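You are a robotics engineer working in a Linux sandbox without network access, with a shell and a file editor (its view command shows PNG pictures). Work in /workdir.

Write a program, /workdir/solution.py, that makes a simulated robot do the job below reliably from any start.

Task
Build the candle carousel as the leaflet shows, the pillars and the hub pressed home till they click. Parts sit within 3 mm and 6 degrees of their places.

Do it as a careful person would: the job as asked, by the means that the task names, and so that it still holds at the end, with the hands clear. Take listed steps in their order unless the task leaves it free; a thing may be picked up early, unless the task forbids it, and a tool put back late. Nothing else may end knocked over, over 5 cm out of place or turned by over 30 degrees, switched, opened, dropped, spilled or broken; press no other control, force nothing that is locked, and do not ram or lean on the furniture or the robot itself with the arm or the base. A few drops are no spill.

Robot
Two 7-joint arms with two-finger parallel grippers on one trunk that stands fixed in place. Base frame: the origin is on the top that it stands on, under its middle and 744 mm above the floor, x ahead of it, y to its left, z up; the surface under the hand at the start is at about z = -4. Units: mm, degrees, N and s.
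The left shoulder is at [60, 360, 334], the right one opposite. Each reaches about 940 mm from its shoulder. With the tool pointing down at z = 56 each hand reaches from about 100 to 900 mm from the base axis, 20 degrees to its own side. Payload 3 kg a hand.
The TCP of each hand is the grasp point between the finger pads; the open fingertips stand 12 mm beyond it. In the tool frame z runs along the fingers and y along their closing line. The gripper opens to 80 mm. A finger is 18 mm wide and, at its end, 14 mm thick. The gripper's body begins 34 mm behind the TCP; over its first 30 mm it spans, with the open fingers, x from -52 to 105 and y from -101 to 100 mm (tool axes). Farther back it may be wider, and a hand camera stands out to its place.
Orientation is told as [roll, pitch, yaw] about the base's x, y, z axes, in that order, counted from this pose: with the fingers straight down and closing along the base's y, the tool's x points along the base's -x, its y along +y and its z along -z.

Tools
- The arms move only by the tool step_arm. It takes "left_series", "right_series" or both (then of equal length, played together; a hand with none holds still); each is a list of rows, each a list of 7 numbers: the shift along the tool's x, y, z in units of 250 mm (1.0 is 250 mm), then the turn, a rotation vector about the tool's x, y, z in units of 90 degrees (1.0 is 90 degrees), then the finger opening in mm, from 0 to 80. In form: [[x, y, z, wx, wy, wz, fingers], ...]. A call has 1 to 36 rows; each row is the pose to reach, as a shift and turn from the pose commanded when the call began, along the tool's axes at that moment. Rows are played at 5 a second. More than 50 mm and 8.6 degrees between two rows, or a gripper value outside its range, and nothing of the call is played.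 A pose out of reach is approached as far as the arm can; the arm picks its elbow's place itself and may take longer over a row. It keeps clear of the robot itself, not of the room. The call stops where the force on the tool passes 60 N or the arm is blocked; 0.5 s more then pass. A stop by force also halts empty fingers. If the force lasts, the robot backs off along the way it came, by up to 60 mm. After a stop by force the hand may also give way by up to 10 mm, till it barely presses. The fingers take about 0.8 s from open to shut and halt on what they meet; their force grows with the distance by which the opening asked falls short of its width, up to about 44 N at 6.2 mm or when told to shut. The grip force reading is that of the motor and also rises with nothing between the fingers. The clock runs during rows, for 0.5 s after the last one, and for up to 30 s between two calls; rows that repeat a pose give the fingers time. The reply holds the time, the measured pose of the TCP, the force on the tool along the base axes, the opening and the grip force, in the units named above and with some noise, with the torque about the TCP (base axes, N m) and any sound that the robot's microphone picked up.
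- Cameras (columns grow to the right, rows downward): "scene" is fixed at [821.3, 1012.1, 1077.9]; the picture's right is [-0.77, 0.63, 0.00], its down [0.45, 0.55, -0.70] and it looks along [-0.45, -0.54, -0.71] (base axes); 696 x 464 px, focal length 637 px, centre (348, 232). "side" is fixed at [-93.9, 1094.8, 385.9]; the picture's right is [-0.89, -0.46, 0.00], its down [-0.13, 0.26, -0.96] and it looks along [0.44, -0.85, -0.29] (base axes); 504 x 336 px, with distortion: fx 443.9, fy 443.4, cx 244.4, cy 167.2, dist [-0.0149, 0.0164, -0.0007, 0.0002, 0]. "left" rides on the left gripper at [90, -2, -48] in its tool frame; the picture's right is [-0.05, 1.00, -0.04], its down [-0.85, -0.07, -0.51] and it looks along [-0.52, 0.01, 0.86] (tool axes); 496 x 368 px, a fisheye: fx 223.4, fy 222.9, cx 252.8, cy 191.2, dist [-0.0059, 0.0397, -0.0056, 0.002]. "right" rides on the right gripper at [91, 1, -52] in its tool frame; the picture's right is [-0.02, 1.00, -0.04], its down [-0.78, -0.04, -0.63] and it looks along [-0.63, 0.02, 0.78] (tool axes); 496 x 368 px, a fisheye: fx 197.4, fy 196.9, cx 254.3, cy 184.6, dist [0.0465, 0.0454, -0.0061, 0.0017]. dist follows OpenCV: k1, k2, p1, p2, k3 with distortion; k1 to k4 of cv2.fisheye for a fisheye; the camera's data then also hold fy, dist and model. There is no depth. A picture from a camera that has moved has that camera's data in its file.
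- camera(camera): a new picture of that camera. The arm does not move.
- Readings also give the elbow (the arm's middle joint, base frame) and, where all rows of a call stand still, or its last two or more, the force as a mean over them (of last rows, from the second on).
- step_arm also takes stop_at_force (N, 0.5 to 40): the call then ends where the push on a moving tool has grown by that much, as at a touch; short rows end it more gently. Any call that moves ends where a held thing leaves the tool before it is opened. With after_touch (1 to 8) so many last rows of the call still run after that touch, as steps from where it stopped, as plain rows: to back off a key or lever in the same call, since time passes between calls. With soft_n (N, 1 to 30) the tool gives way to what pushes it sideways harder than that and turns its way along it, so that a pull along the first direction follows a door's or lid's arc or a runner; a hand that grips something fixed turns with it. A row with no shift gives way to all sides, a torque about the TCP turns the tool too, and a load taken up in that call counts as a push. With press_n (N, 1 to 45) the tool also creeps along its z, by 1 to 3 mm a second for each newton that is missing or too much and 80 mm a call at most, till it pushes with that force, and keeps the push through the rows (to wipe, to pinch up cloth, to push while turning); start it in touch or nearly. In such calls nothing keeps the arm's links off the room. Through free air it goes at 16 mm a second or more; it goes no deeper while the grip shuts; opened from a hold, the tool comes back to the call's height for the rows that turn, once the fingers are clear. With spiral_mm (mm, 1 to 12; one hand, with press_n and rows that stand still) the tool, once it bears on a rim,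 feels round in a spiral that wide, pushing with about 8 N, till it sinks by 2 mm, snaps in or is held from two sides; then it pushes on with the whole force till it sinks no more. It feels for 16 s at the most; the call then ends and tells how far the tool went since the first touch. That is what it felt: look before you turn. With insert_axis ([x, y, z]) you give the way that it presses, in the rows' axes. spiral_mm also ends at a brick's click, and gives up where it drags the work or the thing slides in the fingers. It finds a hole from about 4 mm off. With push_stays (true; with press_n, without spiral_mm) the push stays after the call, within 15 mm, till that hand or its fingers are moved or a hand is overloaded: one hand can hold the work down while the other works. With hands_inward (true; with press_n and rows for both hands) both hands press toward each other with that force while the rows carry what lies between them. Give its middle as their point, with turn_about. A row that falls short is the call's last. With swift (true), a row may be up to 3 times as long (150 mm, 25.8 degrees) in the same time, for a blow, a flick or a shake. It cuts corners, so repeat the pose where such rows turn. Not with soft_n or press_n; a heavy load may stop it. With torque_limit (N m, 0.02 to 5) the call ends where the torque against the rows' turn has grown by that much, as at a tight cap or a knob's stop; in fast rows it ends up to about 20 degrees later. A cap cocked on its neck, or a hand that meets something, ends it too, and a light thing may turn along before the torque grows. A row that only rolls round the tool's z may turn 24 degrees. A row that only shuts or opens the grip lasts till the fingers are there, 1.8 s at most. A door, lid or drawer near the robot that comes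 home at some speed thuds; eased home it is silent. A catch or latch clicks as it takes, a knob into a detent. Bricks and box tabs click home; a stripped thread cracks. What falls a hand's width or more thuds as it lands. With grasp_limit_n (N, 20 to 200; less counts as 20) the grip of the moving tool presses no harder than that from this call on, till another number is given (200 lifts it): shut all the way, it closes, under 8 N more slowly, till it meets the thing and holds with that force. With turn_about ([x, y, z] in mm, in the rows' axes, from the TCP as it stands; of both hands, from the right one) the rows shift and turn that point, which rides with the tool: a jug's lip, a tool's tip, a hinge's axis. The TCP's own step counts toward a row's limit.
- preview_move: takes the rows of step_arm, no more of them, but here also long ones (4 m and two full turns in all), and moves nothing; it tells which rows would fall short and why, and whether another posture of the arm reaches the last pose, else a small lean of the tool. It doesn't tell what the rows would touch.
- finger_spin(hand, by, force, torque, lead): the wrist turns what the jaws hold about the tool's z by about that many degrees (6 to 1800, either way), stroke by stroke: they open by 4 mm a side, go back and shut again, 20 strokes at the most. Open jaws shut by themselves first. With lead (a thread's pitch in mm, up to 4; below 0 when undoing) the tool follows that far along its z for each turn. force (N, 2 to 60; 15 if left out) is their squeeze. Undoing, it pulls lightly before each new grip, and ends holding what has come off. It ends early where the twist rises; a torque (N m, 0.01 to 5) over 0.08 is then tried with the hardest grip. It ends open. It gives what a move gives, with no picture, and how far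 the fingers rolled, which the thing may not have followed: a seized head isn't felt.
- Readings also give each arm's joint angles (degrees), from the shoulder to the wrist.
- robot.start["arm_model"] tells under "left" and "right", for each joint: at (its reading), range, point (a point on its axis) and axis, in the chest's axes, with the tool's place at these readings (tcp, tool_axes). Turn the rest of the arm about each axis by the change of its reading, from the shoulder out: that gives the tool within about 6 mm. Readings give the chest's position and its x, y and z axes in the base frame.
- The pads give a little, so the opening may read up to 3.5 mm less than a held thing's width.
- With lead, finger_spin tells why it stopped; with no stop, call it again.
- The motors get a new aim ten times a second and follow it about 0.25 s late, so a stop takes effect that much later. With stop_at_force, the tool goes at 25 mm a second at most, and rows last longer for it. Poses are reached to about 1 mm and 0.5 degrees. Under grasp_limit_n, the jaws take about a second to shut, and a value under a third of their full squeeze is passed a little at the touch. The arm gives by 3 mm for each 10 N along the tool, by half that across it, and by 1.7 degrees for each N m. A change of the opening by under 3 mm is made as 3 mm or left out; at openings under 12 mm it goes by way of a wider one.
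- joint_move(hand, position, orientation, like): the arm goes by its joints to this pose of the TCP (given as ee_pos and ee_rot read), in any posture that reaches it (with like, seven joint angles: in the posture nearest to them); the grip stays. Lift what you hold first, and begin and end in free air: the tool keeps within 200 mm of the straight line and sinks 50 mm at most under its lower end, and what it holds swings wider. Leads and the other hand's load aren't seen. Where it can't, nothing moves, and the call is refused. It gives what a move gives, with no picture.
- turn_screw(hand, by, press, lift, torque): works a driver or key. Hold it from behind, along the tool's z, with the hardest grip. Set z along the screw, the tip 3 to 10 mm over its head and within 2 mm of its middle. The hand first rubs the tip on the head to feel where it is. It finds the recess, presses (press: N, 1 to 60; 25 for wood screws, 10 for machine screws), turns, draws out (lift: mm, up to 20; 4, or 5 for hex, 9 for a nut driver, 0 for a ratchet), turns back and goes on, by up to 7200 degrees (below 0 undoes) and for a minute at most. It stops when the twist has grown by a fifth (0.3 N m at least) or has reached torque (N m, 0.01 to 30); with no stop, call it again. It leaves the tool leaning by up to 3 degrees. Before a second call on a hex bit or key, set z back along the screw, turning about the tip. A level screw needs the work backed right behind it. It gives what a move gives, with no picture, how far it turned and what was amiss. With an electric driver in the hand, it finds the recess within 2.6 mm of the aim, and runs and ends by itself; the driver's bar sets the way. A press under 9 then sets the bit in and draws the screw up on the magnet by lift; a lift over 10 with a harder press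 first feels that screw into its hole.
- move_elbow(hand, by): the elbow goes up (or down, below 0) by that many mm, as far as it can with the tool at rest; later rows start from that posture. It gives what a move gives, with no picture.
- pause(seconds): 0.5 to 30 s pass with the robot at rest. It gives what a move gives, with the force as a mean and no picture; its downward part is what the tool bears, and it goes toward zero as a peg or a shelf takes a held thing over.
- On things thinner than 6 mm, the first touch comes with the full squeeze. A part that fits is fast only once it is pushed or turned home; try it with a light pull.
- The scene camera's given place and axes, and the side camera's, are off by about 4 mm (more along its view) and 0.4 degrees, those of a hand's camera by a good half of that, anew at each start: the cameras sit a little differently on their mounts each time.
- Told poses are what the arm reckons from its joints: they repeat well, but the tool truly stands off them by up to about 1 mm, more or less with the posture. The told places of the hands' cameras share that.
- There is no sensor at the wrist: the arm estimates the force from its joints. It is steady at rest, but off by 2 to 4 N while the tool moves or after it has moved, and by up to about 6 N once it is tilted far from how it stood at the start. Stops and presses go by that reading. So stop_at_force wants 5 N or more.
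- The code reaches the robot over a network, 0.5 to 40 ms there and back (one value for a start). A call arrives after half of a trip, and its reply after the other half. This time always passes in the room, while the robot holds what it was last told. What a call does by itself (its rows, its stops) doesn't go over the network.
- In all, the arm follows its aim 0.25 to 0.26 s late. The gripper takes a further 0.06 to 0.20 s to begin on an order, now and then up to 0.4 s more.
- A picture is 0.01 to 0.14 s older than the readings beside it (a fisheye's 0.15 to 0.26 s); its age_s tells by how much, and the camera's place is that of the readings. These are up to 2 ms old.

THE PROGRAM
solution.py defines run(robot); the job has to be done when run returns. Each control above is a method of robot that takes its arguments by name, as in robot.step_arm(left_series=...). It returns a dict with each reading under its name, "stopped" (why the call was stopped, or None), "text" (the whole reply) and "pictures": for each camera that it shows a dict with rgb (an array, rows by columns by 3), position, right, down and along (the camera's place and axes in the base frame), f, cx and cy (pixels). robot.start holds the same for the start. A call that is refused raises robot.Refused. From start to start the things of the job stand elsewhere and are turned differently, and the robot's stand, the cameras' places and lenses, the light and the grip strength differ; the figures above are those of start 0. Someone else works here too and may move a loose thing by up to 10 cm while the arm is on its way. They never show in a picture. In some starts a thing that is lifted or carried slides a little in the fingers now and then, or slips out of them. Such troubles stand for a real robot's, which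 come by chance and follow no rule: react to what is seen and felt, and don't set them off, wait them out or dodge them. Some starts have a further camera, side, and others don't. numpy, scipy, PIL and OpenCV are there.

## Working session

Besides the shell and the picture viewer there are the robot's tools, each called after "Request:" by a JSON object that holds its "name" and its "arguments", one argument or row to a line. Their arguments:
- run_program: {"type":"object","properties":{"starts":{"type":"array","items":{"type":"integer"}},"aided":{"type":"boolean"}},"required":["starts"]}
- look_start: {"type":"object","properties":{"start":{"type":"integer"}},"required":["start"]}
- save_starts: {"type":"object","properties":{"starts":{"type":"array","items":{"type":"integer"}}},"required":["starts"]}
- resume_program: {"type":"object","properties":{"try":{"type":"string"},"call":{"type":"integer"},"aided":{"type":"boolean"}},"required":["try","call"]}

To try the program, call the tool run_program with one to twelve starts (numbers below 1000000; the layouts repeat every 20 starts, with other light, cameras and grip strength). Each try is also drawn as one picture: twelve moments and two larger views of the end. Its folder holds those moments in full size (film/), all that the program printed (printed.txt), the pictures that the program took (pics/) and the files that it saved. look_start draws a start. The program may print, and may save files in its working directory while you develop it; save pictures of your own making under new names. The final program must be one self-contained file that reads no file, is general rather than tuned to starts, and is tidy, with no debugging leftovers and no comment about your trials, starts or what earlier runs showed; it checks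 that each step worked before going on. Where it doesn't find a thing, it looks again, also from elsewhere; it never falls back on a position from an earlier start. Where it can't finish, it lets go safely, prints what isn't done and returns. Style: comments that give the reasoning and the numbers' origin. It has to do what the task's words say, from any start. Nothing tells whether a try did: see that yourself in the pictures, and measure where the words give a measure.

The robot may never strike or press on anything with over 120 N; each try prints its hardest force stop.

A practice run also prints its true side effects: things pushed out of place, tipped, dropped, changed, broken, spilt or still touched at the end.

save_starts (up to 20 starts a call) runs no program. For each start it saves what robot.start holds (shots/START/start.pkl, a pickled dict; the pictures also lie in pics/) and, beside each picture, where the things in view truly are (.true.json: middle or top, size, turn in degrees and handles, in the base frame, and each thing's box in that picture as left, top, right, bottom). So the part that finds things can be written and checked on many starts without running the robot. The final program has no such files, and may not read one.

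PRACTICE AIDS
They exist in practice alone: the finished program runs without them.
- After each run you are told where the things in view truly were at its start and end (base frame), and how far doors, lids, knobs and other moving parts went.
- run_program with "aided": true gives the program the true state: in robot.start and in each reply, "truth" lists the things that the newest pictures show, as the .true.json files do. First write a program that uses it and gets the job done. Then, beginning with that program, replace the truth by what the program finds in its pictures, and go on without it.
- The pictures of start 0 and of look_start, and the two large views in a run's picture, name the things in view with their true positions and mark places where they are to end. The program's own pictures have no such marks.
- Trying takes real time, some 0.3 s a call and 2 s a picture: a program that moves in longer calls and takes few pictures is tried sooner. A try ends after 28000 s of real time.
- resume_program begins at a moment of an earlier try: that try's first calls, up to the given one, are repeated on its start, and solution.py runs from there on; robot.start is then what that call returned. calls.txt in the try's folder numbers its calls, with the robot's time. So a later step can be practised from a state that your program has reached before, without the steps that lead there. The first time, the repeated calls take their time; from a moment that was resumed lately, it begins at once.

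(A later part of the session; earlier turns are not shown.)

```bash
cd /workdir && dev/pr.sh 018_start2 . 400 | grep 'PICK\|PLACE\|!!\|press\|check\|RETU\|Fail\|Error\|sight hub' | cut -c1-150
```

```text
[417 0s] PLACE pillar left [438. 42. 164.] yaw -39 tilt -0 cost 0.0 q [ 40. 2. -0. 138. -0. 41. 1.] cpu 0
[436 537s] press [(0.0, 2), (-0.1, 7), (-0.2, 14), (-0.6, 20), (-0.7, 26), (-1.5, 30), (-1.5, 1)] [ 0.6 0.4 -1.5] [-0.1 -1.7 1.1]
[440 540s] check pillar agr 0.88 n 109 in seat [0.1 0.1 0. ] lean 0.2 yaw -36.0 
[440 540s] PICK pillar left [471. 436. 147.] yaw 48 tilt 0 cost 0.3 q [-11. -11. -0. 151. 0. 40. 37.] cpu 1
[455 556s] PLACE pillar left [323. 86. 164.] yaw -51 tilt -0 cost 0.0 q [ 46. -17. 0. 158. 0. 38. -5.] cpu 1
[474 573s] press [(0.0, 0), (-0.1, 9), (-0.2, 14), (-0.3, 21), (-1.3, 21), (-1.3, 0)] [-0.1 -0.2 -1.3] [-0.9 -1. -0.5]
[478 576s] check pillar agr 0.85 n 110 in seat [-0.2 -0.1 0. ] lean 0.1 yaw 132.0 
[478 576s] PICK pillar left [473. 386. 147.] yaw 0 tilt -0 cost 0.0 q [ -4. -12. -0. 152. 1. 40. -4.] cpu 2
[493 591s] PLACE pillar left [343. -36. 164.] yaw -63 tilt -0 cost 0.1 q [ 55. 1. 0. 139. -0. 40. -8.] cpu 2
[514 612s] press [(0.0, 1), (-0.1, 7), (-0.1, 14), (-0.2, 20), (-0.3, 25), (-1.3, 30), (-1.3, 1)] [ 0.4 -0.3 -1.3] [ 0. -2.8 1.1]
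[518 615s] check pillar agr 0.90 n 108 in seat [0.2 0.2 0.4] lean 0.2 yaw 48.0 
[518 615s] PICK crown right [ 470. -211. 37.] yaw 30 tilt 11 cost 0.1 q [ 20. 13. 0. 142. -2. 35. -9.] cpu 4
[536 638s] PLACE crown right [369. 31. 202.] yaw 129 tilt 10 cost 4.5 q [ 54. -3. 0. 131. -12. 55. -67.] cpu 4
[571 670s] check crown agr 0.98 n 318 in seat [ 0.2 0.4 -0.1] lean 0.2 yaw 120.4 | true mid-mine [23.8 19.7 -0.5] foot 180.0 tilt 0 yaw 10.0
[571 670s] PICK hub left [ 334. -215. 36.] yaw -74 tilt 0 cost 1.6 q [ 65. 35. -0. 107. -0. 38. -9.] cpu 6
[580 685s] sight hub agr 0.84 n 339 d [ 1.4 0.4 -0.7] rot [-0.1 -0.1 0.1] 
[584 689s] sight hub agr 0.73 n 697 d [ 0.1 -0.3 1.3] rot [-1. -0.4 0.1] 
[587 692s] PLACE hub left [367. 30. 243.] yaw -50 tilt -0 cost 0.0 q [ 47. -13. -0. 141. 0. 52. -4.] cpu 7
[610 712s] press [(0.0, 5), (-1.2, 8), (-1.2, 6)] [ 0.8 -0.6 -1.2] [ 0.9 -1.7 6.1]
[614 716s] check hub agr 0.84 n 325 in seat [-0.4 0.3 -0.7] lean 1.2 yaw -120.3 
[614 716s] PICK vane right [ 528. -329. 44.] yaw 89 tilt -1 cost 2.8 q [ 4. 13. -0. 144. 2. 23. -88.] cpu 9
[630 735s] PLACE vane right [374. -8. 264.] yaw 99 tilt -1 cost 13.6 q [ 48. -11. -0. 135. 1. 56. -52.] cpu 9
[643 748s] sight hub agr 0.87 n 767 d [-0. -0.7 -1.3] rot [-0.5 -0.1 0.4] in seat [-0.7 0.6 -1.2] lean 0.5 yaw -119.9 
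[648 752s] sight hub agr 0.88 n 827 d [-0.1 -0. 0. ] rot [-0. 0.1 0. ] in seat [-0.7 0.6 -1.1] lean 0.5 yaw -119.8 
[657 761s] sight hub agr 0.80 n 476 d [-0.5 -0.5 0.1] rot [-0.7 -0.6 0.2] in seat [-0.6 0.8 -1. ] lean 0.5 yaw -119.4 
[657 761s] check vane agr 0.88 n 177 in seat [-0.4 0. 0.3] lean 2.5 yaw 0.0 | true mid-mine [ 0.4 0.2 -0.6] foot 228.0 tilt 2 yaw -80.0
[657 761s] PICK vane right [ 480. -330. 45.] yaw -90 tilt 2 cost 3.0 q [ 5. 8. -1. 153. 6. 19. 88.] cpu 12
[672 778s] PLACE vane right [361. 66. 263.] yaw 100 tilt 1 cost 14.4 q [ 55. -3. 0. 126. -1. 57. -45.] cpu 12
[685 792s] sight hub agr 0.69 n 1376 d [-0.3 -0.7 0.3] rot [ 0.1 -0. -0.2] in seat [-0.5 1.9 -1. ] lean 1.0 yaw -119.7 
[691 797s] sight hub agr 0.66 n 1848 d [-0.2 0.3 -0.1] rot [0.4 0.6 0.2] in seat [-0.2 1.6 -1. ] lean 0.6 yaw -119.5 
[700 808s] sight hub agr 0.70 n 670 d [0.2 0.7 0.6] rot [ 1.3 -0.2 -0.1] in seat [-0.2 0.8 -0.2] lean 2.1 yaw -119.6 
[700 808s] check vane agr 0.97 n 132 in seat [ 0.6 -0.4 0.2] lean 2.6 yaw 0.1 | true mid-mine [-0.2 -0.4 -1.1] foot 230.0 tilt 1 yaw 100.0
[700 808s] PICK vane right [ 432. -330. 44.] yaw -90 tilt 1 cost 2.7 q [ 7. 3. -2. 162. 6. 14. 90.] cpu 17
[715 826s] PLACE vane right [402. 15. 264.] yaw -20 tilt 1 cost 15.1 q [ 47. -6. -0. 130. 1. 55. 67.] cpu 17
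[728 837s] sight hub agr 0.61 n 2065 d [-0.4 -0.6 0.6] rot [-1.1 0.5 0. ] in seat [0.1 0.9 0.5] lean 0.1 yaw -119.6 
[731 841s] sight hub agr 0.59 n 2917 d [-0. 0.1 0.1] rot [ 0. -0. -0.] in seat [0.2 0.8 0.6] lean 0.2 yaw -119.6 
[740 851s] sight hub agr 0.67 n 935 d [0.5 1. 0.3] rot [ 0.3 -0.7 -0.4] in seat [-0.4 -0.2 1.1] lean 0.8 yaw -119.9 
[740 851s] check vane agr 0.94 n 130 in seat [ 0.3 -0.1 -0.4] lean 2.0 yaw 0.1 | true mid-mine [ 0.1 -0.2 -0.7] foot 228.0 tilt 2 yaw -20.0
[740 851s] PICK vane right [ 385. -330. 45.] yaw 90 tilt -2 cost 2.7 q [ -37. -4. 47. 169. 21. 14. -100.] cpu 23
[756 872s] PLACE vane right [333. 42. 265.] yaw -20 tilt -0 cost 14.9 q [ 56. -9. 0. 133. -0. 56. 76.] cpu 24
[770 888s] sight hub agr 0.61 n 1724 d [ 0. -0.2 -0.3] rot [-0.1 0. -0.1] in seat [-0.7 -0.3 0.6] lean 0.5 yaw -120.1 
[776 894s] sight hub agr 0.63 n 2073 d [0. 0. 0.2] rot [ 0. -0. 0.] in seat [-0.7 -0.3 0.7] lean 0.5 yaw -120.1 
[785 904s] sight hub agr 0.62 n 814 d [ 0.3 -0.6 -0.4] rot [ 0.2 -0.1 0.3] in seat [-0.9 0.5 0.4] lean 0.8 yaw -119.9 
[785 904s] check vane agr 0.91 n 162 in seat [-0.3 -0.1 -0.4] lean 2.0 yaw 0.1 | true mid-mine [ 0.2 0.2 -0.4] foot 229.0 tilt 1 yaw 160.0
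[785 904s] PICK vane right [ 337. -330. 45.] yaw 90 tilt 22 cost 3.8 q [ 7. -8. 3. 171. -50. 29. -33.] cpu 31
[801 924s] PLACE vane right [339. 4. 264.] yaw 39 tilt 23 cost 13.0 q [ 51. 0. -0. 120. 5. 83. 10.] cpu 31
[814 939s] sight hub agr 0.71 n 1802 d [-0.2 0.7 0.3] rot [-0. 0.3 0. ] in seat [-0.4 0.8 0.9] lean 0.5 yaw -119.9 
[820 945s] sight hub agr 0.75 n 2178 d [0. 0. 0.] rot [ 0.1 -0. 0. ] in seat [-0.5 0.7 0.9] lean 0.6 yaw -119.8 
[829 956s] sight hub agr 0.78 n 690 d [-0.8 -0.3 0.1] rot [-0.1 -0.3 0.2] in seat [0.1 0.5 0.9] lean 0.4 yaw -120.0 
[829 956s] check vane agr 0.95 n 155 in seat [ 0.1 0.1 -0.5] lean 1.6 yaw 0.0 | true mid-mine [ 0.7 0.2 -1.3] foot 228.0 tilt 2 yaw -140.0
[829 956s] PICK vane left [ 290. -331. 46.] yaw 91 tilt 22 cost 17.2 q [ 52. 45. 21. 100. -12. 18. -194.] cpu 38
[847 985s] PLACE vane left [395. 52. 265.] yaw -140 tilt 25 cost 12.6 q [ 50. -14. 0. 139. -29. 59. -74.] cpu 39
[860 1001s] sight hub agr 0.68 n 1984 d [-0.2 0.3 0.4] rot [-0.2 -0.2 -0.4] in seat [-0.5 0.6 1.2] lean 0.8 yaw -119.8 
[866 1008s] sight hub agr 0.73 n 2417 d [0. 0. 0.1] rot [ 0. -0. 0.] in seat [-0.4 0.6 1.3] lean 0.8 yaw -119.7 
[875 1019s] sight hub agr 0.79 n 750 d [-0.1 -0.3 -0.3] rot [-0.2 0.2 0.1] in seat [-0.4 0.9 1.1] lean 1.0 yaw -119.3 
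[875 1019s] check vane agr 0.97 n 132 in seat [ 0.1 0.2 -0.3] lean 1.5 yaw -0.2 | true mid-mine [ 0.3 -0.4 -1.2] foot 229.0 tilt 1 yaw 40.0
[877 1026s] RETURNED
```

```bash
cd /workdir; python3 dev/build.py
```

```text
1841 lines
```

Request:
{"name": "run_program", "arguments": {
  "starts": [0,1,3,4,5,6,7,8,9,10,11,12],
  "aided": true
}}

```text
start 0: the program ran to its end; ended at 344 s after 265 calls; force stops 0; side effects: cc fir is still touched; picture: runs/019_start0/film.png
truly, at the start (base frame, mm): carousel base middle [362.0, 183.0, 17.0], turned -105.0 degrees; spindle middle [481.0, 424.0, 100.0], turned -81.0 degrees; carousel disc middle [292.0, 418.0, 16.0], turned -76.0 degrees; fir tree middle [227.0, 486.0, 29.0], turned -48.0 degrees; toadstool middle [205.0, 582.0, 23.0], turned 109.0 degrees; wooden bell middle [306.0, 544.0, 24.0], turned 148.0 degrees; three-armed crown middle [416.0, -66.0, 19.0], turned 76.0 degrees; vane middle [229.0, -225.0, 23.0], turned -95.0 degrees; vane middle [275.0, -229.0, 23.0], turned -95.0 degrees; vane middle [321.0, -234.0, 23.0], turned -95.0 degrees; vane middle [367.0, -238.0, 23.0], turned -95.0 degrees; vane middle [413.0, -242.0, 23.0], turned -95.0 degrees; vane middle [459.0, -247.0, 23.0], turned -95.0 degrees; small red candle middle [352.0, 531.0, 34.0], turned -41.0 degrees; small red candle middle [351.0, 491.0, 34.0], turned -1.0 degrees; small red candle middle [362.0, 449.0, 34.0], turned 20.0 degrees
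truly, at the end (base frame, mm): carousel base middle [362.0, 184.0, 17.0], turned -105.0 degrees; spindle middle [363.0, 182.0, 116.0], turned -121.0 degrees; carousel disc middle [362.0, 183.0, 60.0], turned -103.0 degrees; fir tree middle [227.0, 486.0, 38.0], turned -48.0 degrees; toadstool middle [371.0, 152.0, 71.0], turned 18.0 degrees; wooden bell middle [384.0, 206.0, 73.0], turned 99.0 degrees; three-armed crown middle [416.0, -66.0, 19.0], turned 76.0 degrees; vane middle [229.0, -225.0, 23.0], turned -95.0 degrees; vane middle [275.0, -229.0, 23.0], turned -95.0 degrees; vane middle [321.0, -234.0, 23.0], turned -95.0 degrees; vane middle [367.0, -238.0, 23.0], turned -95.0 degrees; vane middle [413.0, -242.0, 23.0], turned -95.0 degrees; vane middle [459.0, -247.0, 23.0], turned -95.0 degrees; small red candle middle [351.0, 531.0, 34.0], turned -41.0 degrees; small red candle middle [351.0, 491.0, 34.0], turned -1.0 degrees; small red candle middle [362.0, 449.0, 34.0], turned 20.0 degrees

start 1: the program did not end by itself; ended at 34 s after 29 calls; force stops 0; side effects: none; picture: runs/019_start1/film.png
truly, at the start (base frame, mm): carousel base middle [349.0, 31.0, 19.0], turned -66.0 degrees; spindle middle [457.0, 291.0, 104.0], turned -97.0 degrees; carousel disc middle [264.0, 338.0, 18.0], turned 39.0 degrees; fir tree middle [228.0, 449.0, 31.0], turned 107.0 degrees; toadstool middle [274.0, 480.0, 24.0], turned 171.0 degrees; wooden bell middle [250.0, 515.0, 25.0], turned -97.0 degrees; three-armed crown middle [386.0, -227.0, 23.0], turned -99.0 degrees; vane middle [189.0, -323.0, 25.0], turned -99.0 degrees; vane middle [236.0, -330.0, 25.0], turned -99.0 degrees; vane middle [283.0, -337.0, 25.0], turned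 -99.0 degrees; vane middle [330.0, -344.0, 25.0], turned -99.0 degrees; vane middle [377.0, -351.0, 25.0], turned -99.0 degrees; vane middle [424.0, -359.0, 25.0], turned -99.0 degrees; small red candle middle [380.0, 440.0, 36.0], turned -97.0 degrees; small red candle middle [349.0, 406.0, 36.0], turned -52.0 degrees; small red candle middle [357.0, 325.0, 36.0], turned 5.0 degrees
truly, at the end (base frame, mm): carousel base middle [349.0, 31.0, 19.0], turned -66.0 degrees; spindle middle [457.0, 291.0, 104.0], turned -97.0 degrees; carousel disc middle [264.0, 338.0, 18.0], turned 39.0 degrees; fir tree middle [228.0, 449.0, 31.0], turned 107.0 degrees; toadstool middle [274.0, 480.0, 24.0], turned 171.0 degrees; wooden bell middle [250.0, 515.0, 25.0], turned -97.0 degrees; three-armed crown middle [386.0, -227.0, 23.0], turned -99.0 degrees; vane middle [189.0, -323.0, 25.0], turned -99.0 degrees; vane middle [236.0, -330.0, 25.0], turned -99.0 degrees; vane middle [283.0, -337.0, 25.0], turned -99.0 degrees; vane middle [330.0, -344.0, 25.0], turned -99.0 degrees; vane middle [377.0, -351.0, 25.0], turned -99.0 degrees; vane middle [424.0, -359.0, 25.0], turned -99.0 degrees; small red candle middle [380.0, 440.0, 36.0], turned -97.0 degrees; small red candle middle [349.0, 406.0, 36.0], turned -52.0 degrees; small red candle middle [357.0, 325.0, 36.0], turned 5.0 degrees
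[29 34s]   search base [[348.0, 31.0, -3.0]] 2.2s
[29 34s]   adopt [349.4  31.9  -2.2] lean 0.0 yaw 53.7 scale 0.9481 [array([ 1.8, -0. , -1.5]), array([ 1.7, -0.5, -4.5])] | true mid-mine [-0.4 -0.9 -7.6] foot -3.0 tilt 0 yaw -66.0
[29 34s]   adopt [349.3  30.5  -1.2] lean 0.0 yaw 53.8 scale 0.9466 [array([ 1.8, -0. , -1.5]), array([ 1.8, -0.2, -4.2])] | true mid-mine [-0.3  0.5 -8.6] foot -3.0 tilt 0 yaw -66.0
[29 34s]   search disc [[265.0, 339.0, 2.0]] 1.8s
[29 34s]   search crown [[390.0, -210.0, 16.0]] 1.4s
[29 34s]   search hub [[242.0, -181.0, 2.0]] 1.2s
[29 34s]   search vane [[431.0, -317.0, 12.0], [290.0, -296.0, 12.0], [384.0, -310.0, 12.0], [337.0, -303.0, 12.0], [243.0, -289.0, 12.0], [196.0, -282.0, 12.0]] 2.6s
[29 34s]   search pillar [[477.0, 490.0, 5.0], [466.0, 392.0, 5.0], [471.0, 441.0, 5.0]] 6.8s
[29 34s]   search tree [[228.0, 449.0, 3.0]] 1.4s
[29 34s]   search candle [[350.0, 406.0, 3.0], [357.0, 326.0, 3.0], [381.0, 440.0, 3.0]] 2.5s
[29 34s]   search toadstool [[274.0, 480.0, 3.0]] 1.9s
[29 34s]   search bell [[251.0, 515.0, 3.0]] 2.1s

start 3: the program did not end by itself; ended at 34 s after 28 calls; force stops 0; side effects: none; picture: runs/019_start3/film.png
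truly, at the start (base frame, mm): carousel base middle [327.0, 5.0, 16.0], turned -105.0 degrees; spindle middle [485.0, 197.0, 99.0], turned -85.0 degrees; carousel disc middle [288.0, 190.0, 15.0], turned 21.0 degrees; fir tree middle [264.0, 276.0, 28.0], turned 85.0 degrees; toadstool middle [217.0, 386.0, 21.0], turned 19.0 degrees; wooden bell middle [308.0, 334.0, 22.0], turned -125.0 degrees; three-armed crown middle [436.0, -254.0, 20.0], turned -15.0 degrees; vane middle [261.0, -456.0, 22.0], turned -81.0 degrees; vane middle [307.0, -449.0, 22.0], turned -81.0 degrees; vane middle [353.0, -442.0, 22.0], turned -81.0 degrees; vane middle [399.0, -435.0, 22.0], turned -81.0 degrees; vane middle [445.0, -428.0, 22.0], turned -81.0 degrees; vane middle [491.0, -421.0, 22.0], turned -81.0 degrees; small red candle middle [381.0, 325.0, 33.0], turned -85.0 degrees; small red candle middle [385.0, 280.0, 33.0], turned 59.0 degrees; small red candle middle [389.0, 236.0, 33.0], turned 96.0 degrees
truly, at the end (base frame, mm): carousel base middle [327.0, 5.0, 16.0], turned -105.0 degrees; spindle middle [485.0, 197.0, 99.0], turned -85.0 degrees; carousel disc middle [288.0, 190.0, 15.0], turned 21.0 degrees; fir tree middle [264.0, 276.0, 28.0], turned 85.0 degrees; toadstool middle [217.0, 386.0, 21.0], turned 19.0 degrees; wooden bell middle [308.0, 334.0, 22.0], turned -125.0 degrees; three-armed crown middle [436.0, -254.0, 20.0], turned -15.0 degrees; vane middle [261.0, -456.0, 22.0], turned -81.0 degrees; vane middle [307.0, -449.0, 22.0], turned -81.0 degrees; vane middle [353.0, -442.0, 22.0], turned -81.0 degrees; vane middle [399.0, -435.0, 22.0], turned -81.0 degrees; vane middle [445.0, -428.0, 22.0], turned -81.0 degrees; vane middle [491.0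, -421.0, 22.0], turned -81.0 degrees; small red candle middle [381.0, 325.0, 33.0], turned -85.0 degrees; small red candle middle [385.0, 280.0, 33.0], turned 59.0 degrees; small red candle middle [389.0, 236.0, 33.0], turned 96.0 degrees
[28 34s]   search base [[326.0, 5.0, -11.0]] 2.1s
[28 34s]   adopt [327.4   3.9  -4.1] lean 0.0 yaw 15.4 scale 0.9314 [array([ 0.5,  0.6, -1.4]), array([-1.3, -2.4,  2.3])] | true mid-mine [-0.4  1.1 -8.2] foot -6.0 tilt 0 yaw -105.0
[28 34s]   adopt [327.8   4.5  -4.5] lean 0.0 yaw 15.5 scale 0.9308 [array([ 0.5,  0.6, -1.4]), array([-1. , -2.1,  2.5])] | true mid-mine [-0.8  0.5 -7.8] foot -6.0 tilt 0 yaw -105.0
[28 34s]   search disc [[288.0, 189.0, -1.0]] 2.1s
[28 34s]   search crown [[421.0, -251.0, 10.0]] 1.0s
[28 34s]   search hub [[274.0, -338.0, -1.0]] 1.3s
[28 34s]   search vane [[301.0, -408.0, 8.0], [348.0, -401.0, 8.0], [440.0, -387.0, 8.0], [394.0, -394.0, 8.0], [486.0, -380.0, 8.0], [254.0, -416.0, 8.0]] 2.1s
[28 34s]   search pillar [[465.0, 392.0, 2.0], [469.0, 343.0, 1.0], [473.0, 295.0, 2.0]] 6.7s
[28 34s]   search tree [[265.0, 275.0, -2.0]] 1.5s
[28 34s]   search candle [[381.0, 324.0, 0.0], [386.0, 280.0, -1.0], [390.0, 235.0, -0.0]] 2.4s
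[28 34s]   search toadstool [[218.0, 384.0, -1.0]] 1.8s
[28 34s]   search bell [[309.0, 333.0, 0.0]] 2.2s

start 4: the program ran to its end; ended at 636 s after 550 calls; force stops 0; side effects: none; picture: runs/019_start4/film.png
truly, at the start (base frame, mm): carousel base middle [349.0, -104.0, 18.0], turned -54.0 degrees; spindle middle [510.0, 120.0, 102.0], turned -94.0 degrees; carousel disc middle [329.0, 153.0, 18.0], turned -173.0 degrees; fir tree middle [362.0, 276.0, 31.0], turned 59.0 degrees; toadstool middle [314.0, 224.0, 24.0], turned -159.0 degrees; wooden bell middle [303.0, 300.0, 25.0], turned 143.0 degrees; three-armed crown middle [437.0, -325.0, 19.0], turned 143.0 degrees; vane middle [219.0, -476.0, 25.0], turned -105.0 degrees; vane middle [264.0, -488.0, 25.0], turned -105.0 degrees; vane middle [309.0, -500.0, 25.0], turned -105.0 degrees; vane middle [354.0, -512.0, 25.0], turned -105.0 degrees; vane middle [399.0, -524.0, 25.0], turned -105.0 degrees; vane middle [444.0, -537.0, 25.0], turned -105.0 degrees; small red candle middle [448.0, 241.0, 36.0], turned 105.0 degrees; small red candle middle [425.0, 215.0, 36.0], turned 123.0 degrees; small red candle middle [437.0, 147.0, 36.0], turned 17.0 degrees
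truly, at the end (base frame, mm): carousel base middle [305.0, -30.0, 18.0], turned -52.0 degrees; spindle middle [305.0, -30.0, 118.0], turned -122.0 degrees; carousel disc middle [305.0, -30.0, 61.0], turned -172.0 degrees; fir tree middle [301.0, 3.0, 80.0], turned -103.0 degrees; toadstool middle [279.0, -49.0, 74.0], turned 119.0 degrees; wooden bell middle [335.0, -42.0, 74.0], turned -161.0 degrees; three-armed crown middle [290.0, -24.0, 184.0], turned 158.0 degrees; vane middle [219.0, -476.0, 25.0], turned -105.0 degrees; vane middle [264.0, -488.0, 25.0], turned -105.0 degrees; vane middle [309.0, -500.0, 25.0], turned -105.0 degrees; vane middle [354.0, -512.0, 25.0], turned -105.0 degrees; vane middle [399.0, -524.0, 25.0], turned -105.0 degrees; vane middle [444.0, -537.0, 25.0], turned -105.0 degrees; small red candle middle [375.0, -58.0, 52.0], turned -120.0 degrees; small red candle middle [246.0, -76.0, 53.0], turned 125.0 degrees; small red candle middle [295.0, 43.0, 52.0], turned 162.0 degrees

start 5: the program ran to its end; ended at 486 s after 368 calls; force stops 0; side effects: cc candle1 was dropped, not set down; picture: runs/019_start5/film.png
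truly, at the start (base frame, mm): carousel base middle [355.0, -36.0, 16.0], turned -109.0 degrees; spindle middle [470.0, 148.0, 101.0], turned -96.0 degrees; carousel disc middle [282.0, 203.0, 15.0], turned 4.0 degrees; fir tree middle [327.0, 305.0, 28.0], turned 1.0 degrees; toadstool middle [251.0, 288.0, 22.0], turned -153.0 degrees; wooden bell middle [244.0, 371.0, 23.0], turned -140.0 degrees; three-armed crown middle [403.0, -296.0, 20.0], turned -96.0 degrees; vane middle [199.0, -390.0, 23.0], turned -103.0 degrees; vane middle [245.0, -401.0, 23.0], turned -103.0 degrees; vane middle [291.0, -411.0, 23.0], turned -103.0 degrees; vane middle [337.0, -422.0, 23.0], turned -103.0 degrees; vane middle [383.0, -433.0, 23.0], turned -103.0 degrees; vane middle [428.0, -444.0, 23.0], turned -103.0 degrees; small red candle middle [395.0, 294.0, 34.0], turned 71.0 degrees; small red candle middle [390.0, 249.0, 34.0], turned 83.0 degrees; small red candle middle [374.0, 177.0, 34.0], turned 5.0 degrees
truly, at the end (base frame, mm): carousel base middle [355.0, -36.0, 16.0], turned -109.0 degrees; spindle middle [358.0, -34.0, 117.0], turned -126.0 degrees; carousel disc middle [357.0, -35.0, 60.0], turned 131.0 degrees; fir tree middle [382.0, -13.0, 77.0], turned 124.0 degrees; toadstool middle [326.0, -24.0, 72.0], turned -47.0 degrees; wooden bell middle [363.0, -67.0, 73.0], turned 154.0 degrees; three-armed crown middle [403.0, -296.0, 20.0], turned -96.0 degrees; vane middle [199.0, -390.0, 23.0], turned -103.0 degrees; vane middle [245.0, -401.0, 23.0], turned -103.0 degrees; vane middle [291.0, -411.0, 23.0], turned -103.0 degrees; vane middle [337.0, -422.0, 23.0], turned -103.0 degrees; vane middle [383.0, -433.0, 23.0], turned -103.0 degrees; vane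 middle [428.0, -444.0, 23.0], turned -103.0 degrees; small red candle middle [395.0, 294.0, 34.0], turned 71.0 degrees; small red candle middle [391.0, 250.0, 34.0], turned 161.0 degrees; small red candle middle [413.0, 13.0, 50.0], turned 117.0 degrees

start 6: the program did not end by itself; ended at 34 s after 28 calls; force stops 0; side effects: none; picture: runs/019_start6/film.png
truly, at the start (base frame, mm): carousel base middle [302.0, 40.0, 18.0], turned -74.0 degrees; spindle middle [466.0, 223.0, 104.0], turned -90.0 degrees; carousel disc middle [261.0, 242.0, 17.0], turned 22.0 degrees; fir tree middle [307.0, 369.0, 31.0], turned -127.0 degrees; toadstool middle [247.0, 323.0, 24.0], turned -1.0 degrees; wooden bell middle [223.0, 421.0, 25.0], turned 6.0 degrees; three-armed crown middle [354.0, -256.0, 22.0], turned -67.0 degrees; vane middle [248.0, -459.0, 25.0], turned -69.0 degrees; vane middle [293.0, -441.0, 25.0], turned -69.0 degrees; vane middle [338.0, -424.0, 25.0], turned -69.0 degrees; vane middle [382.0, -406.0, 25.0], turned -69.0 degrees; vane middle [427.0, -389.0, 24.0], turned -69.0 degrees; vane middle [472.0, -371.0, 24.0], turned -69.0 degrees; small red candle middle [346.0, 367.0, 36.0], turned -148.0 degrees; small red candle middle [372.0, 314.0, 36.0], turned -140.0 degrees; small red candle middle [372.0, 268.0, 36.0], turned 19.0 degrees
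truly, at the end (base frame, mm): carousel base middle [302.0, 40.0, 18.0], turned -74.0 degrees; spindle middle [466.0, 223.0, 104.0], turned -90.0 degrees; carousel disc middle [261.0, 242.0, 17.0], turned 22.0 degrees; fir tree middle [307.0, 369.0, 31.0], turned -127.0 degrees; toadstool middle [247.0, 323.0, 24.0], turned -1.0 degrees; wooden bell middle [223.0, 421.0, 25.0], turned 6.0 degrees; three-armed crown middle [354.0, -256.0, 22.0], turned -67.0 degrees; vane middle [248.0, -459.0, 25.0], turned -69.0 degrees; vane middle [293.0, -441.0, 25.0], turned -69.0 degrees; vane middle [338.0, -424.0, 25.0], turned -69.0 degrees; vane middle [382.0, -406.0, 25.0], turned -69.0 degrees; vane middle [427.0, -389.0, 24.0], turned -69.0 degrees; vane middle [472.0, -371.0, 24.0], turned -69.0 degrees; small red candle middle [346.0, 367.0, 36.0], turned -148.0 degrees; small red candle middle [372.0, 314.0, 36.0], turned -140.0 degrees; small red candle middle [372.0, 268.0, 36.0], turned 19.0 degrees
[28 34s]   search base [[302.0, 40.0, -4.0]] 2.2s
[28 34s]   adopt [302.9  40.5  -3.4] lean 0.0 yaw 45.6 scale 0.9607 [array([1.6, 1.6, 1.6]), array([ 0.3, -1.6, -2. ])] | true mid-mine [-0.9 -0.5 -7.8] foot -4.0 tilt 0 yaw -74.0
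[28 34s]   adopt [303.3  39.4  -1.8] lean 0.0 yaw 45.6 scale 0.9575 [array([1.6, 1.6, 1.6]), array([ 0.4, -1.3, -1.7])] | true mid-mine [-1.3  0.6 -9.4] foot -4.0 tilt 0 yaw -74.0
[28 34s]   search disc [[262.0, 242.0, 1.0]] 1.8s
[28 34s]   search crown [[348.0, -240.0, 14.0]] 1.4s
[28 34s]   search hub [[215.0, -330.0, 1.0]] 1.2s
[28 34s]   search vane [[457.0, -332.0, 12.0], [413.0, -349.0, 12.0], [367.0, -366.0, 12.0], [278.0, -401.0, 11.0], [233.0, -419.0, 11.0], [322.0, -384.0, 12.0]] 2.9s

start 7: the program did not end by itself; ended at 37 s after 30 calls; force stops 0; side effects: none; picture: runs/019_start7/film.png
truly, at the start (base frame, mm): carousel base middle [397.0, -70.0, 21.0], turned -80.0 degrees; spindle middle [419.0, 125.0, 105.0], turned -101.0 degrees; carousel disc middle [225.0, 180.0, 20.0], turned -114.0 degrees; fir tree middle [287.0, 284.0, 33.0], turned 80.0 degrees; toadstool middle [203.0, 252.0, 26.0], turned -99.0 degrees; wooden bell middle [236.0, 333.0, 27.0], turned 6.0 degrees; three-armed crown middle [398.0, -365.0, 25.0], turned 114.0 degrees; vane middle [224.0, -525.0, 27.0], turned -97.0 degrees; vane middle [271.0, -531.0, 27.0], turned -97.0 degrees; vane middle [318.0, -537.0, 27.0], turned -97.0 degrees; vane middle [364.0, -542.0, 27.0], turned -97.0 degrees; vane middle [411.0, -548.0, 27.0], turned -97.0 degrees; vane middle [458.0, -554.0, 27.0], turned -97.0 degrees; small red candle middle [353.0, 275.0, 38.0], turned 106.0 degrees; small red candle middle [345.0, 230.0, 38.0], turned -170.0 degrees; small red candle middle [336.0, 186.0, 38.0], turned 95.0 degrees
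truly, at the end (base frame, mm): carousel base middle [397.0, -70.0, 21.0], turned -80.0 degrees; spindle middle [419.0, 125.0, 105.0], turned -101.0 degrees; carousel disc middle [225.0, 180.0, 20.0], turned -114.0 degrees; fir tree middle [287.0, 284.0, 33.0], turned 80.0 degrees; toadstool middle [203.0, 252.0, 26.0], turned -99.0 degrees; wooden bell middle [236.0, 333.0, 27.0], turned 6.0 degrees; three-armed crown middle [398.0, -365.0, 25.0], turned 114.0 degrees; vane middle [224.0, -525.0, 27.0], turned -97.0 degrees; vane middle [271.0, -531.0, 27.0], turned -97.0 degrees; vane middle [318.0, -537.0, 27.0], turned -97.0 degrees; vane middle [364.0, -542.0, 27.0], turned -97.0 degrees; vane middle [411.0, -548.0, 27.0], turned -97.0 degrees; vane middle [458.0, -554.0, 27.0], turned -97.0 degrees; small red candle middle [353.0, 275.0, 38.0], turned 106.0 degrees; small red candle middle [345.0, 230.0, 38.0], turned -170.0 degrees; small red candle middle [336.0, 186.0, 38.0], turned 95.0 degrees
[30 37s]   search base [[397.0, -71.0, -3.0]] 2.3s
[30 37s]   adopt [397.9 -70.6   2.2] lean 0.0 yaw 39.6 scale 0.9389 [array([ 1.2,  1.7, -3.2]), array([2.9, 1.9, 0.3])] | true mid-mine [-0.9  0.6 -9.8] foot -1.0 tilt 0 yaw -80.0
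[30 37s]   adopt [397.4 -70.3   0.9] lean 0.0 yaw 39.6 scale 0.943 [array([ 1.2,  1.7, -3.2]), array([2.4, 2.2, 0.7])] | true mid-mine [-0.4  0.3 -8.6] foot -1.0 tilt 0 yaw -80.0
[30 37s]   search disc [[226.0, 179.0, 4.0]] 2.2s
[30 37s]   search crown [[407.0, -380.0, 17.0]] 0.9s
[30 37s]   search hub [[291.0, -398.0, 4.0]] 1.4s
[30 37s]   search vane [[418.0, -506.0, 13.0], [370.0, -500.0, 14.0], [464.0, -512.0, 13.0], [276.0, -489.0, 13.0], [323.0, -495.0, 14.0], [229.0, -483.0, 13.0]] 2.5s

start 8: the program ran to its end; ended at 646 s after 545 calls; force stops 0; side effects: none; picture: runs/019_start8/film.png
truly, at the start (base frame, mm): carousel base middle [394.0, -54.0, 16.0], turned -122.0 degrees; spindle middle [473.0, 208.0, 105.0], turned -91.0 degrees; carousel disc middle [278.0, 226.0, 15.0], turned -3.0 degrees; fir tree middle [278.0, 390.0, 29.0], turned -32.0 degrees; toadstool middle [248.0, 428.0, 22.0], turned -21.0 degrees; wooden bell middle [220.0, 338.0, 23.0], turned -2.0 degrees; three-armed crown middle [423.0, -290.0, 20.0], turned 86.0 degrees; vane middle [227.0, -424.0, 23.0], turned -92.0 degrees; vane middle [276.0, -426.0, 23.0], turned -92.0 degrees; vane middle [326.0, -428.0, 23.0], turned -92.0 degrees; vane middle [375.0, -430.0, 23.0], turned -92.0 degrees; vane middle [424.0, -433.0, 23.0], turned -92.0 degrees; vane middle [474.0, -435.0, 23.0], turned -92.0 degrees; small red candle middle [361.0, 364.0, 35.0], turned 73.0 degrees; small red candle middle [362.0, 306.0, 35.0], turned -15.0 degrees; small red candle middle [383.0, 260.0, 35.0], turned 161.0 degrees
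truly, at the end (base frame, mm): carousel base middle [394.0, -54.0, 16.0], turned -122.0 degrees; spindle middle [395.0, -53.0, 122.0], turned -122.0 degrees; carousel disc middle [394.0, -53.0, 62.0], turned 116.0 degrees; fir tree middle [426.0, -38.0, 81.0], turned -41.0 degrees; toadstool middle [366.0, -34.0, 75.0], turned 162.0 degrees; wooden bell middle [392.0, -88.0, 76.0], turned -102.0 degrees; three-armed crown middle [379.0, -62.0, 192.0], turned -152.0 degrees; vane middle [227.0, -424.0, 23.0], turned -92.0 degrees; vane middle [276.0, -426.0, 23.0], turned -92.0 degrees; vane middle [326.0, -428.0, 23.0], turned -92.0 degrees; vane middle [375.0, -430.0, 23.0], turned -92.0 degrees; vane middle [424.0, -433.0, 23.0], turned -92.0 degrees; vane middle [474.0, -435.0, 23.0], turned -92.0 degrees; small red candle middle [391.0, -133.0, 52.0], turned -32.0 degrees; small red candle middle [464.0, -17.0, 52.0], turned 12.0 degrees; small red candle middle [327.0, -11.0, 52.0], turned -65.0 degrees

start 9: the program did not end by itself; ended at 34 s after 29 calls; force stops 0; side effects: none; picture: runs/019_start9/film.png
truly, at the start (base frame, mm): carousel base middle [339.0, -43.0, 13.0], turned -60.0 degrees; spindle middle [474.0, 172.0, 95.0], turned -91.0 degrees; carousel disc middle [284.0, 208.0, 12.0], turned -82.0 degrees; fir tree middle [271.0, 367.0, 25.0], turned -176.0 degrees; toadstool middle [321.0, 306.0, 18.0], turned -83.0 degrees; wooden bell middle [256.0, 294.0, 19.0], turned -165.0 degrees; three-armed crown middle [420.0, -312.0, 18.0], turned -16.0 degrees; vane middle [262.0, -435.0, 19.0], turned -97.0 degrees; vane middle [308.0, -440.0, 19.0], turned -97.0 degrees; vane middle [354.0, -446.0, 19.0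], turned -97.0 degrees; vane middle [400.0, -451.0, 19.0], turned -97.0 degrees; vane middle [446.0, -457.0, 19.0], turned -97.0 degrees; vane middle [492.0, -463.0, 19.0], turned -97.0 degrees; small red candle middle [386.0, 309.0, 30.0], turned 173.0 degrees; small red candle middle [385.0, 265.0, 30.0], turned 119.0 degrees; small red candle middle [404.0, 217.0, 30.0], turned -32.0 degrees
truly, at the end (base frame, mm): carousel base middle [339.0, -43.0, 13.0], turned -60.0 degrees; spindle middle [474.0, 172.0, 95.0], turned -91.0 degrees; carousel disc middle [284.0, 208.0, 12.0], turned -82.0 degrees; fir tree middle [271.0, 367.0, 25.0], turned -176.0 degrees; toadstool middle [321.0, 306.0, 18.0], turned -83.0 degrees; wooden bell middle [256.0, 294.0, 19.0], turned -165.0 degrees; three-armed crown middle [420.0, -312.0, 18.0], turned -16.0 degrees; vane middle [262.0, -435.0, 19.0], turned -97.0 degrees; vane middle [308.0, -440.0, 19.0], turned -97.0 degrees; vane middle [354.0, -446.0, 19.0], turned -97.0 degrees; vane middle [400.0, -451.0, 19.0], turned -97.0 degrees; vane middle [446.0, -457.0, 19.0], turned -97.0 degrees; vane middle [492.0, -463.0, 19.0], turned -97.0 degrees; small red candle middle [386.0, 309.0, 30.0], turned 173.0 degrees; small red candle middle [385.0, 265.0, 30.0], turned 119.0 degrees; small red candle middle [404.0, 217.0, 30.0], turned -32.0 degrees
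[29 34s]   search base [[337.0, -43.0, -15.0]] 4.3s
[29 34s]   adopt [340.3 -43.7  -8.1] lean 0.0 yaw 59.9 scale 0.9234 [array([-1. ,  0.4, -0.8]), array([-0.6, -0.4, -0.8])] | true mid-mine [-1.3  0.7 -7. ] foot -9.0 tilt 0 yaw -60.0
[29 34s]   adopt [338.5 -43.4  -6.1] lean 0.0 yaw 60.1 scale 0.9218 [array([-1. ,  0.4, -0.8]), array([-0.4, -0.5, -0.3])] | true mid-mine [ 0.5  0.4 -8.9] foot -9.0 tilt 0 yaw -60.0
[29 34s]   search disc [[286.0, 207.0, -4.0]] 1.8s
[29 34s]   search crown [[405.0, -307.0, 9.0]] 1.4s
[29 34s]   search hub [[308.0, -297.0, -3.0]] 1.3s
[29 34s]   search vane [[406.0, -410.0, 6.0], [497.0, -420.0, 6.0], [267.0, -393.0, 6.0], [360.0, -404.0, 7.0], [314.0, -398.0, 6.0], [451.0, -415.0, 6.0]] 2.9s

start 10: the program ran to its end; ended at 701 s after 566 calls; force stops 0; side effects: none; picture: runs/019_start10/film.png
truly, at the start (base frame, mm): carousel base middle [304.0, 3.0, 22.0], turned -102.0 degrees; spindle middle [503.0, 184.0, 105.0], turned -91.0 degrees; carousel disc middle [291.0, 208.0, 21.0], turned -113.0 degrees; fir tree middle [261.0, 391.0, 34.0], turned -72.0 degrees; toadstool middle [252.0, 279.0, 27.0], turned -51.0 degrees; wooden bell middle [308.0, 352.0, 28.0], turned 100.0 degrees; three-armed crown middle [369.0, -236.0, 25.0], turned 66.0 degrees; vane middle [222.0, -424.0, 28.0], turned -82.0 degrees; vane middle [269.0, -418.0, 28.0], turned -82.0 degrees; vane middle [315.0, -411.0, 28.0], turned -82.0 degrees; vane middle [361.0, -405.0, 28.0], turned -82.0 degrees; vane middle [408.0, -399.0, 28.0], turned -82.0 degrees; vane middle [454.0, -393.0, 28.0], turned -82.0 degrees; small red candle middle [412.0, 322.0, 39.0], turned -91.0 degrees; small red candle middle [412.0, 277.0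, 39.0], turned -1.0 degrees; small red candle middle [401.0, 207.0, 39.0], turned 121.0 degrees
truly, at the end (base frame, mm): carousel base middle [305.0, 3.0, 22.0], turned -102.0 degrees; spindle middle [304.0, 3.0, 121.0], turned -127.0 degrees; carousel disc middle [305.0, 3.0, 65.0], turned -101.0 degrees; fir tree middle [272.0, 9.0, 83.0], turned 141.0 degrees; toadstool middle [315.0, -28.0, 77.0], turned -123.0 degrees; wooden bell middle [326.0, 28.0, 78.0], turned 166.0 degrees; three-armed crown middle [293.0, -10.0, 188.0], turned -132.0 degrees; vane middle [222.0, -424.0, 28.0], turned -82.0 degrees; vane middle [269.0, -418.0, 28.0], turned -82.0 degrees; vane middle [315.0, -411.0, 28.0], turned -82.0 degrees; vane middle [361.0, -405.0, 28.0], turned -82.0 degrees; vane middle [408.0, -399.0, 28.0], turned -82.0 degrees; vane middle [454.0, -393.0, 28.0], turned -82.0 degrees; small red candle middle [355.0, 59.0, 58.0], turned 102.0 degrees; small red candle middle [231.0, 19.0, 56.0], turned -61.0 degrees; small red candle middle [328.0, -68.0, 55.0], turned 87.0 degrees

start 11: the program did not end by itself; ended at 32 s after 28 calls; force stops 0; side effects: none; picture: runs/019_start11/film.png
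truly, at the start (base frame, mm): carousel base middle [292.0, 6.0, 19.0], turned -56.0 degrees; spindle middle [450.0, 229.0, 103.0], turned -84.0 degrees; carousel disc middle [238.0, 236.0, 18.0], turned 77.0 degrees; fir tree middle [194.0, 299.0, 31.0], turned 100.0 degrees; toadstool middle [243.0, 348.0, 25.0], turned 46.0 degrees; wooden bell middle [210.0, 407.0, 26.0], turned 171.0 degrees; three-armed crown middle [462.0, -297.0, 22.0], turned 91.0 degrees; vane middle [266.0, -424.0, 25.0], turned -92.0 degrees; vane middle [313.0, -426.0, 25.0], turned -92.0 degrees; vane middle [360.0, -428.0, 25.0], turned -92.0 degrees; vane middle [406.0, -430.0, 25.0], turned -92.0 degrees; vane middle [453.0, -432.0, 25.0], turned -92.0 degrees; vane middle [500.0, -434.0, 25.0], turned -92.0 degrees; small red candle middle [345.0, 350.0, 37.0], turned 69.0 degrees; small red candle middle [350.0, 305.0, 37.0], turned -65.0 degrees; small red candle middle [354.0, 261.0, 37.0], turned -138.0 degrees
truly, at the end (base frame, mm): carousel base middle [292.0, 6.0, 19.0], turned -56.0 degrees; spindle middle [450.0, 229.0, 103.0], turned -84.0 degrees; carousel disc middle [238.0, 236.0, 18.0], turned 77.0 degrees; fir tree middle [194.0, 299.0, 31.0], turned 100.0 degrees; toadstool middle [243.0, 348.0, 25.0], turned 46.0 degrees; wooden bell middle [210.0, 407.0, 26.0], turned 171.0 degrees; three-armed crown middle [462.0, -297.0, 22.0], turned 91.0 degrees; vane middle [266.0, -424.0, 25.0], turned -92.0 degrees; vane middle [313.0, -426.0, 25.0], turned -92.0 degrees; vane middle [360.0, -428.0, 25.0], turned -92.0 degrees; vane middle [406.0, -430.0, 25.0], turned -92.0 degrees; vane middle [453.0, -432.0, 25.0], turned -92.0 degrees; vane middle [500.0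, -434.0, 25.0], turned -92.0 degrees; small red candle middle [345.0, 350.0, 37.0], turned 69.0 degrees; small red candle middle [350.0, 305.0, 37.0], turned -65.0 degrees; small red candle middle [354.0, 261.0, 37.0], turned -138.0 degrees
[28 32s]   search base [[291.0, 6.0, -10.0]] 2.2s
[28 32s]   adopt [293.2   5.8  -2.1] lean 0.0 yaw 63.6 scale 0.9344 [array([2.6, 2.6, 0.3]), array([ 0.5, -1.4,  2.9])] | true mid-mine [-1.2  0.2 -7.3] foot -2.0 tilt 0 yaw -56.0
[28 32s]   adopt [293.4   4.7  -1.7] lean 0.0 yaw 63.6 scale 0.9325 [array([2.6, 2.6, 0.3]), array([ 0.6, -1.1,  3.3])] | true mid-mine [-1.4  1.3 -7.7] foot -2.0 tilt 0 yaw -56.0
[28 32s]   search disc [[239.0, 236.0, 2.0]] 1.8s
[28 32s]   search crown [[462.0, -316.0, 15.0]] 1.3s
[28 32s]   search hub [[297.0, -273.0, 3.0]] 1.2s
[28 32s]   search vane [[316.0, -385.0, 12.0], [409.0, -389.0, 12.0], [268.0, -383.0, 11.0], [456.0, -391.0, 12.0], [503.0, -393.0, 12.0], [363.0, -387.0, 12.0]] 2.9s
[28 32s]   search pillar [[429.0, 418.0, 5.0], [439.0, 321.0, 5.0], [434.0, 369.0, 5.0]] 6.9s
[28 32s]   search tree [[196.0, 299.0, 2.0]] 1.4s
[28 32s]   search candle [[347.0, 350.0, 3.0], [356.0, 261.0, 3.0], [351.0, 305.0, 3.0]] 2.3s
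[28 32s]   search toadstool [[244.0, 348.0, 2.0]] 1.9s
[28 32s]   search bell [[211.0, 408.0, 3.0]] 2.2s

start 12: the program did not end by itself; ended at 35 s after 29 calls; force stops 0; side effects: none; picture: runs/019_start12/film.png
truly, at the start (base frame, mm): carousel base middle [347.0, -145.0, 14.0], turned -105.0 degrees; spindle middle [461.0, 109.0, 97.0], turned -92.0 degrees; carousel disc middle [275.0, 127.0, 13.0], turned 75.0 degrees; fir tree middle [223.0, 246.0, 26.0], turned -178.0 degrees; toadstool middle [229.0, 302.0, 19.0], turned 136.0 degrees; wooden bell middle [298.0, 257.0, 20.0], turned -122.0 degrees; three-armed crown middle [380.0, -324.0, 9.0], turned -168.0 degrees; vane middle [281.0, -578.0, 20.0], turned -76.0 degrees; vane middle [326.0, -567.0, 20.0], turned -76.0 degrees; vane middle [372.0, -556.0, 20.0], turned -76.0 degrees; vane middle [417.0, -544.0, 20.0], turned -76.0 degrees; vane middle [462.0, -533.0, 20.0], turned -76.0 degrees; vane middle [507.0, -522.0, 20.0], turned -76.0 degrees; small red candle middle [375.0, 248.0, 31.0], turned -92.0 degrees; small red candle middle [374.0, 204.0, 31.0], turned -179.0 degrees; small red candle middle [372.0, 159.0, 31.0], turned -164.0 degrees
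truly, at the end (base frame, mm): carousel base middle [347.0, -145.0, 14.0], turned -105.0 degrees; spindle middle [461.0, 109.0, 97.0], turned -92.0 degrees; carousel disc middle [275.0, 127.0, 13.0], turned 75.0 degrees; fir tree middle [223.0, 246.0, 26.0], turned -178.0 degrees; toadstool middle [229.0, 302.0, 19.0], turned 136.0 degrees; wooden bell middle [298.0, 257.0, 20.0], turned -122.0 degrees; three-armed crown middle [380.0, -324.0, 9.0], turned -168.0 degrees; vane middle [281.0, -578.0, 20.0], turned -76.0 degrees; vane middle [326.0, -567.0, 20.0], turned -76.0 degrees; vane middle [372.0, -556.0, 20.0], turned -76.0 degrees; vane middle [417.0, -544.0, 20.0], turned -76.0 degrees; vane middle [462.0, -533.0, 20.0], turned -76.0 degrees; vane middle [507.0, -522.0, 20.0], turned -76.0 degrees; small red candle middle [375.0, 248.0, 31.0], turned -92.0 degrees; small red candle middle [374.0, 204.0, 31.0], turned -179.0 degrees; small red candle middle [372.0, 159.0, 31.0], turned -164.0 degrees
[29 35s]   search base [[347.0, -147.0, -12.0]] 2.2s
[29 35s]   adopt [ 348.6 -146.1   -3.2] lean 0.0 yaw 15.3 scale 0.9234 [array([1.7, 1.6, 0. ]), array([-1.2, -3.4, -1.5])] | true mid-mine [ -1.6   1.1 -10.9] foot -8.0 tilt 0 yaw -105.0
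[29 35s]   adopt [ 348.7 -147.    -6.9] lean 0.0 yaw 15.3 scale 0.9292 [array([1.7, 1.6, 0. ]), array([-0.7, -3. , -1.3])] | true mid-mine [-1.7  2.  -7.4] foot -8.0 tilt 0 yaw -105.0
[29 35s]   search disc [[276.0, 125.0, -2.0]] 1.8s
[29 35s]   search crown [[399.0, -323.0, 2.0]] 1.3s
[29 35s]   search hub [[276.0, -437.0, -3.0]] 1.2s
[29 35s]   search vane [[498.0, -483.0, 6.0], [453.0, -494.0, 7.0], [362.0, -517.0, 6.0], [408.0, -505.0, 6.0], [317.0, -528.0, 6.0], [272.0, -539.0, 7.0]] 2.6s
```

```bash
cd /workdir; ls runs/019_start6; tail -3 runs/019_start6/calls.txt; dmesg 2>/dev/null | tail -3; cat /sys/fs/cgroup/memory.events 2>/dev/null; cat > dev/sum.sh <<'E'
#!/bin/bash
# sum.sh NNN : problems of all runs of a batch
for d in $(ls -d /workdir/runs/$1_start* | sort -V); do echo "== $(basename $d)"; grep '!!\|RETURNED\|STOPPED\|Error\|Failed:\|heard' $d/printed.txt | grep -v "'heard: snap'" | sed 's/  */ /g' | cut -c1-${3:-140} | uniq -f2 | head -${2:-8}; done
E
chmod +x dev/sum.sh; dev/sum.sh 019
```

```text
calls.txt
film
film.png
pics
printed.txt
solution.py
26 32.9 s joint_move
27 33.9 s pause
28 33.9 s camera
== 019_start0
[265 344s] !! tree: no hand can take it to its place
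 try: real_run(REC); D('RETURNED')
<run_path>.Failed: no hand can take it to its place
== 019_start1
== 019_start3
== 019_start4
[33 70s] !! the base is not where it was
[550 636s] !! hub: no hand can take it to its place
 try: real_run(REC); D('RETURNED')
<run_path>.Failed: no hand can take it to its place
== 019_start5
[229 320s] !! toadstool: the right arm stopped: out of reach
[331 446s] !! candle: it stopped 10.3 mm above its place
[368 486s] !! candle: the candle left the fingers
 try: real_run(REC); D('RETURNED')
<run_path>.Failed: lost
== 019_start6
== 019_start7
== 019_start8
[545 646s] !! hub: no hand can take it to its place
 try: real_run(REC); D('RETURNED')
<run_path>.Failed: no hand can take it to its place
== 019_start9
== 019_start10
[191 273s] !! toadstool: the right arm stopped: out of reach
[193 279s] !! toadstool: joint_move was refused: it found no way there; nothing moved
[297 418s] !! candle: joint_move was refused: it found no way there; nothing moved
[566 701s] !! hub: no hand can take it to its place
 try: real_run(REC); D('RETURNED')
<run_path>.Failed: no hand can take it to its place
== 019_start11
== 019_start12
```

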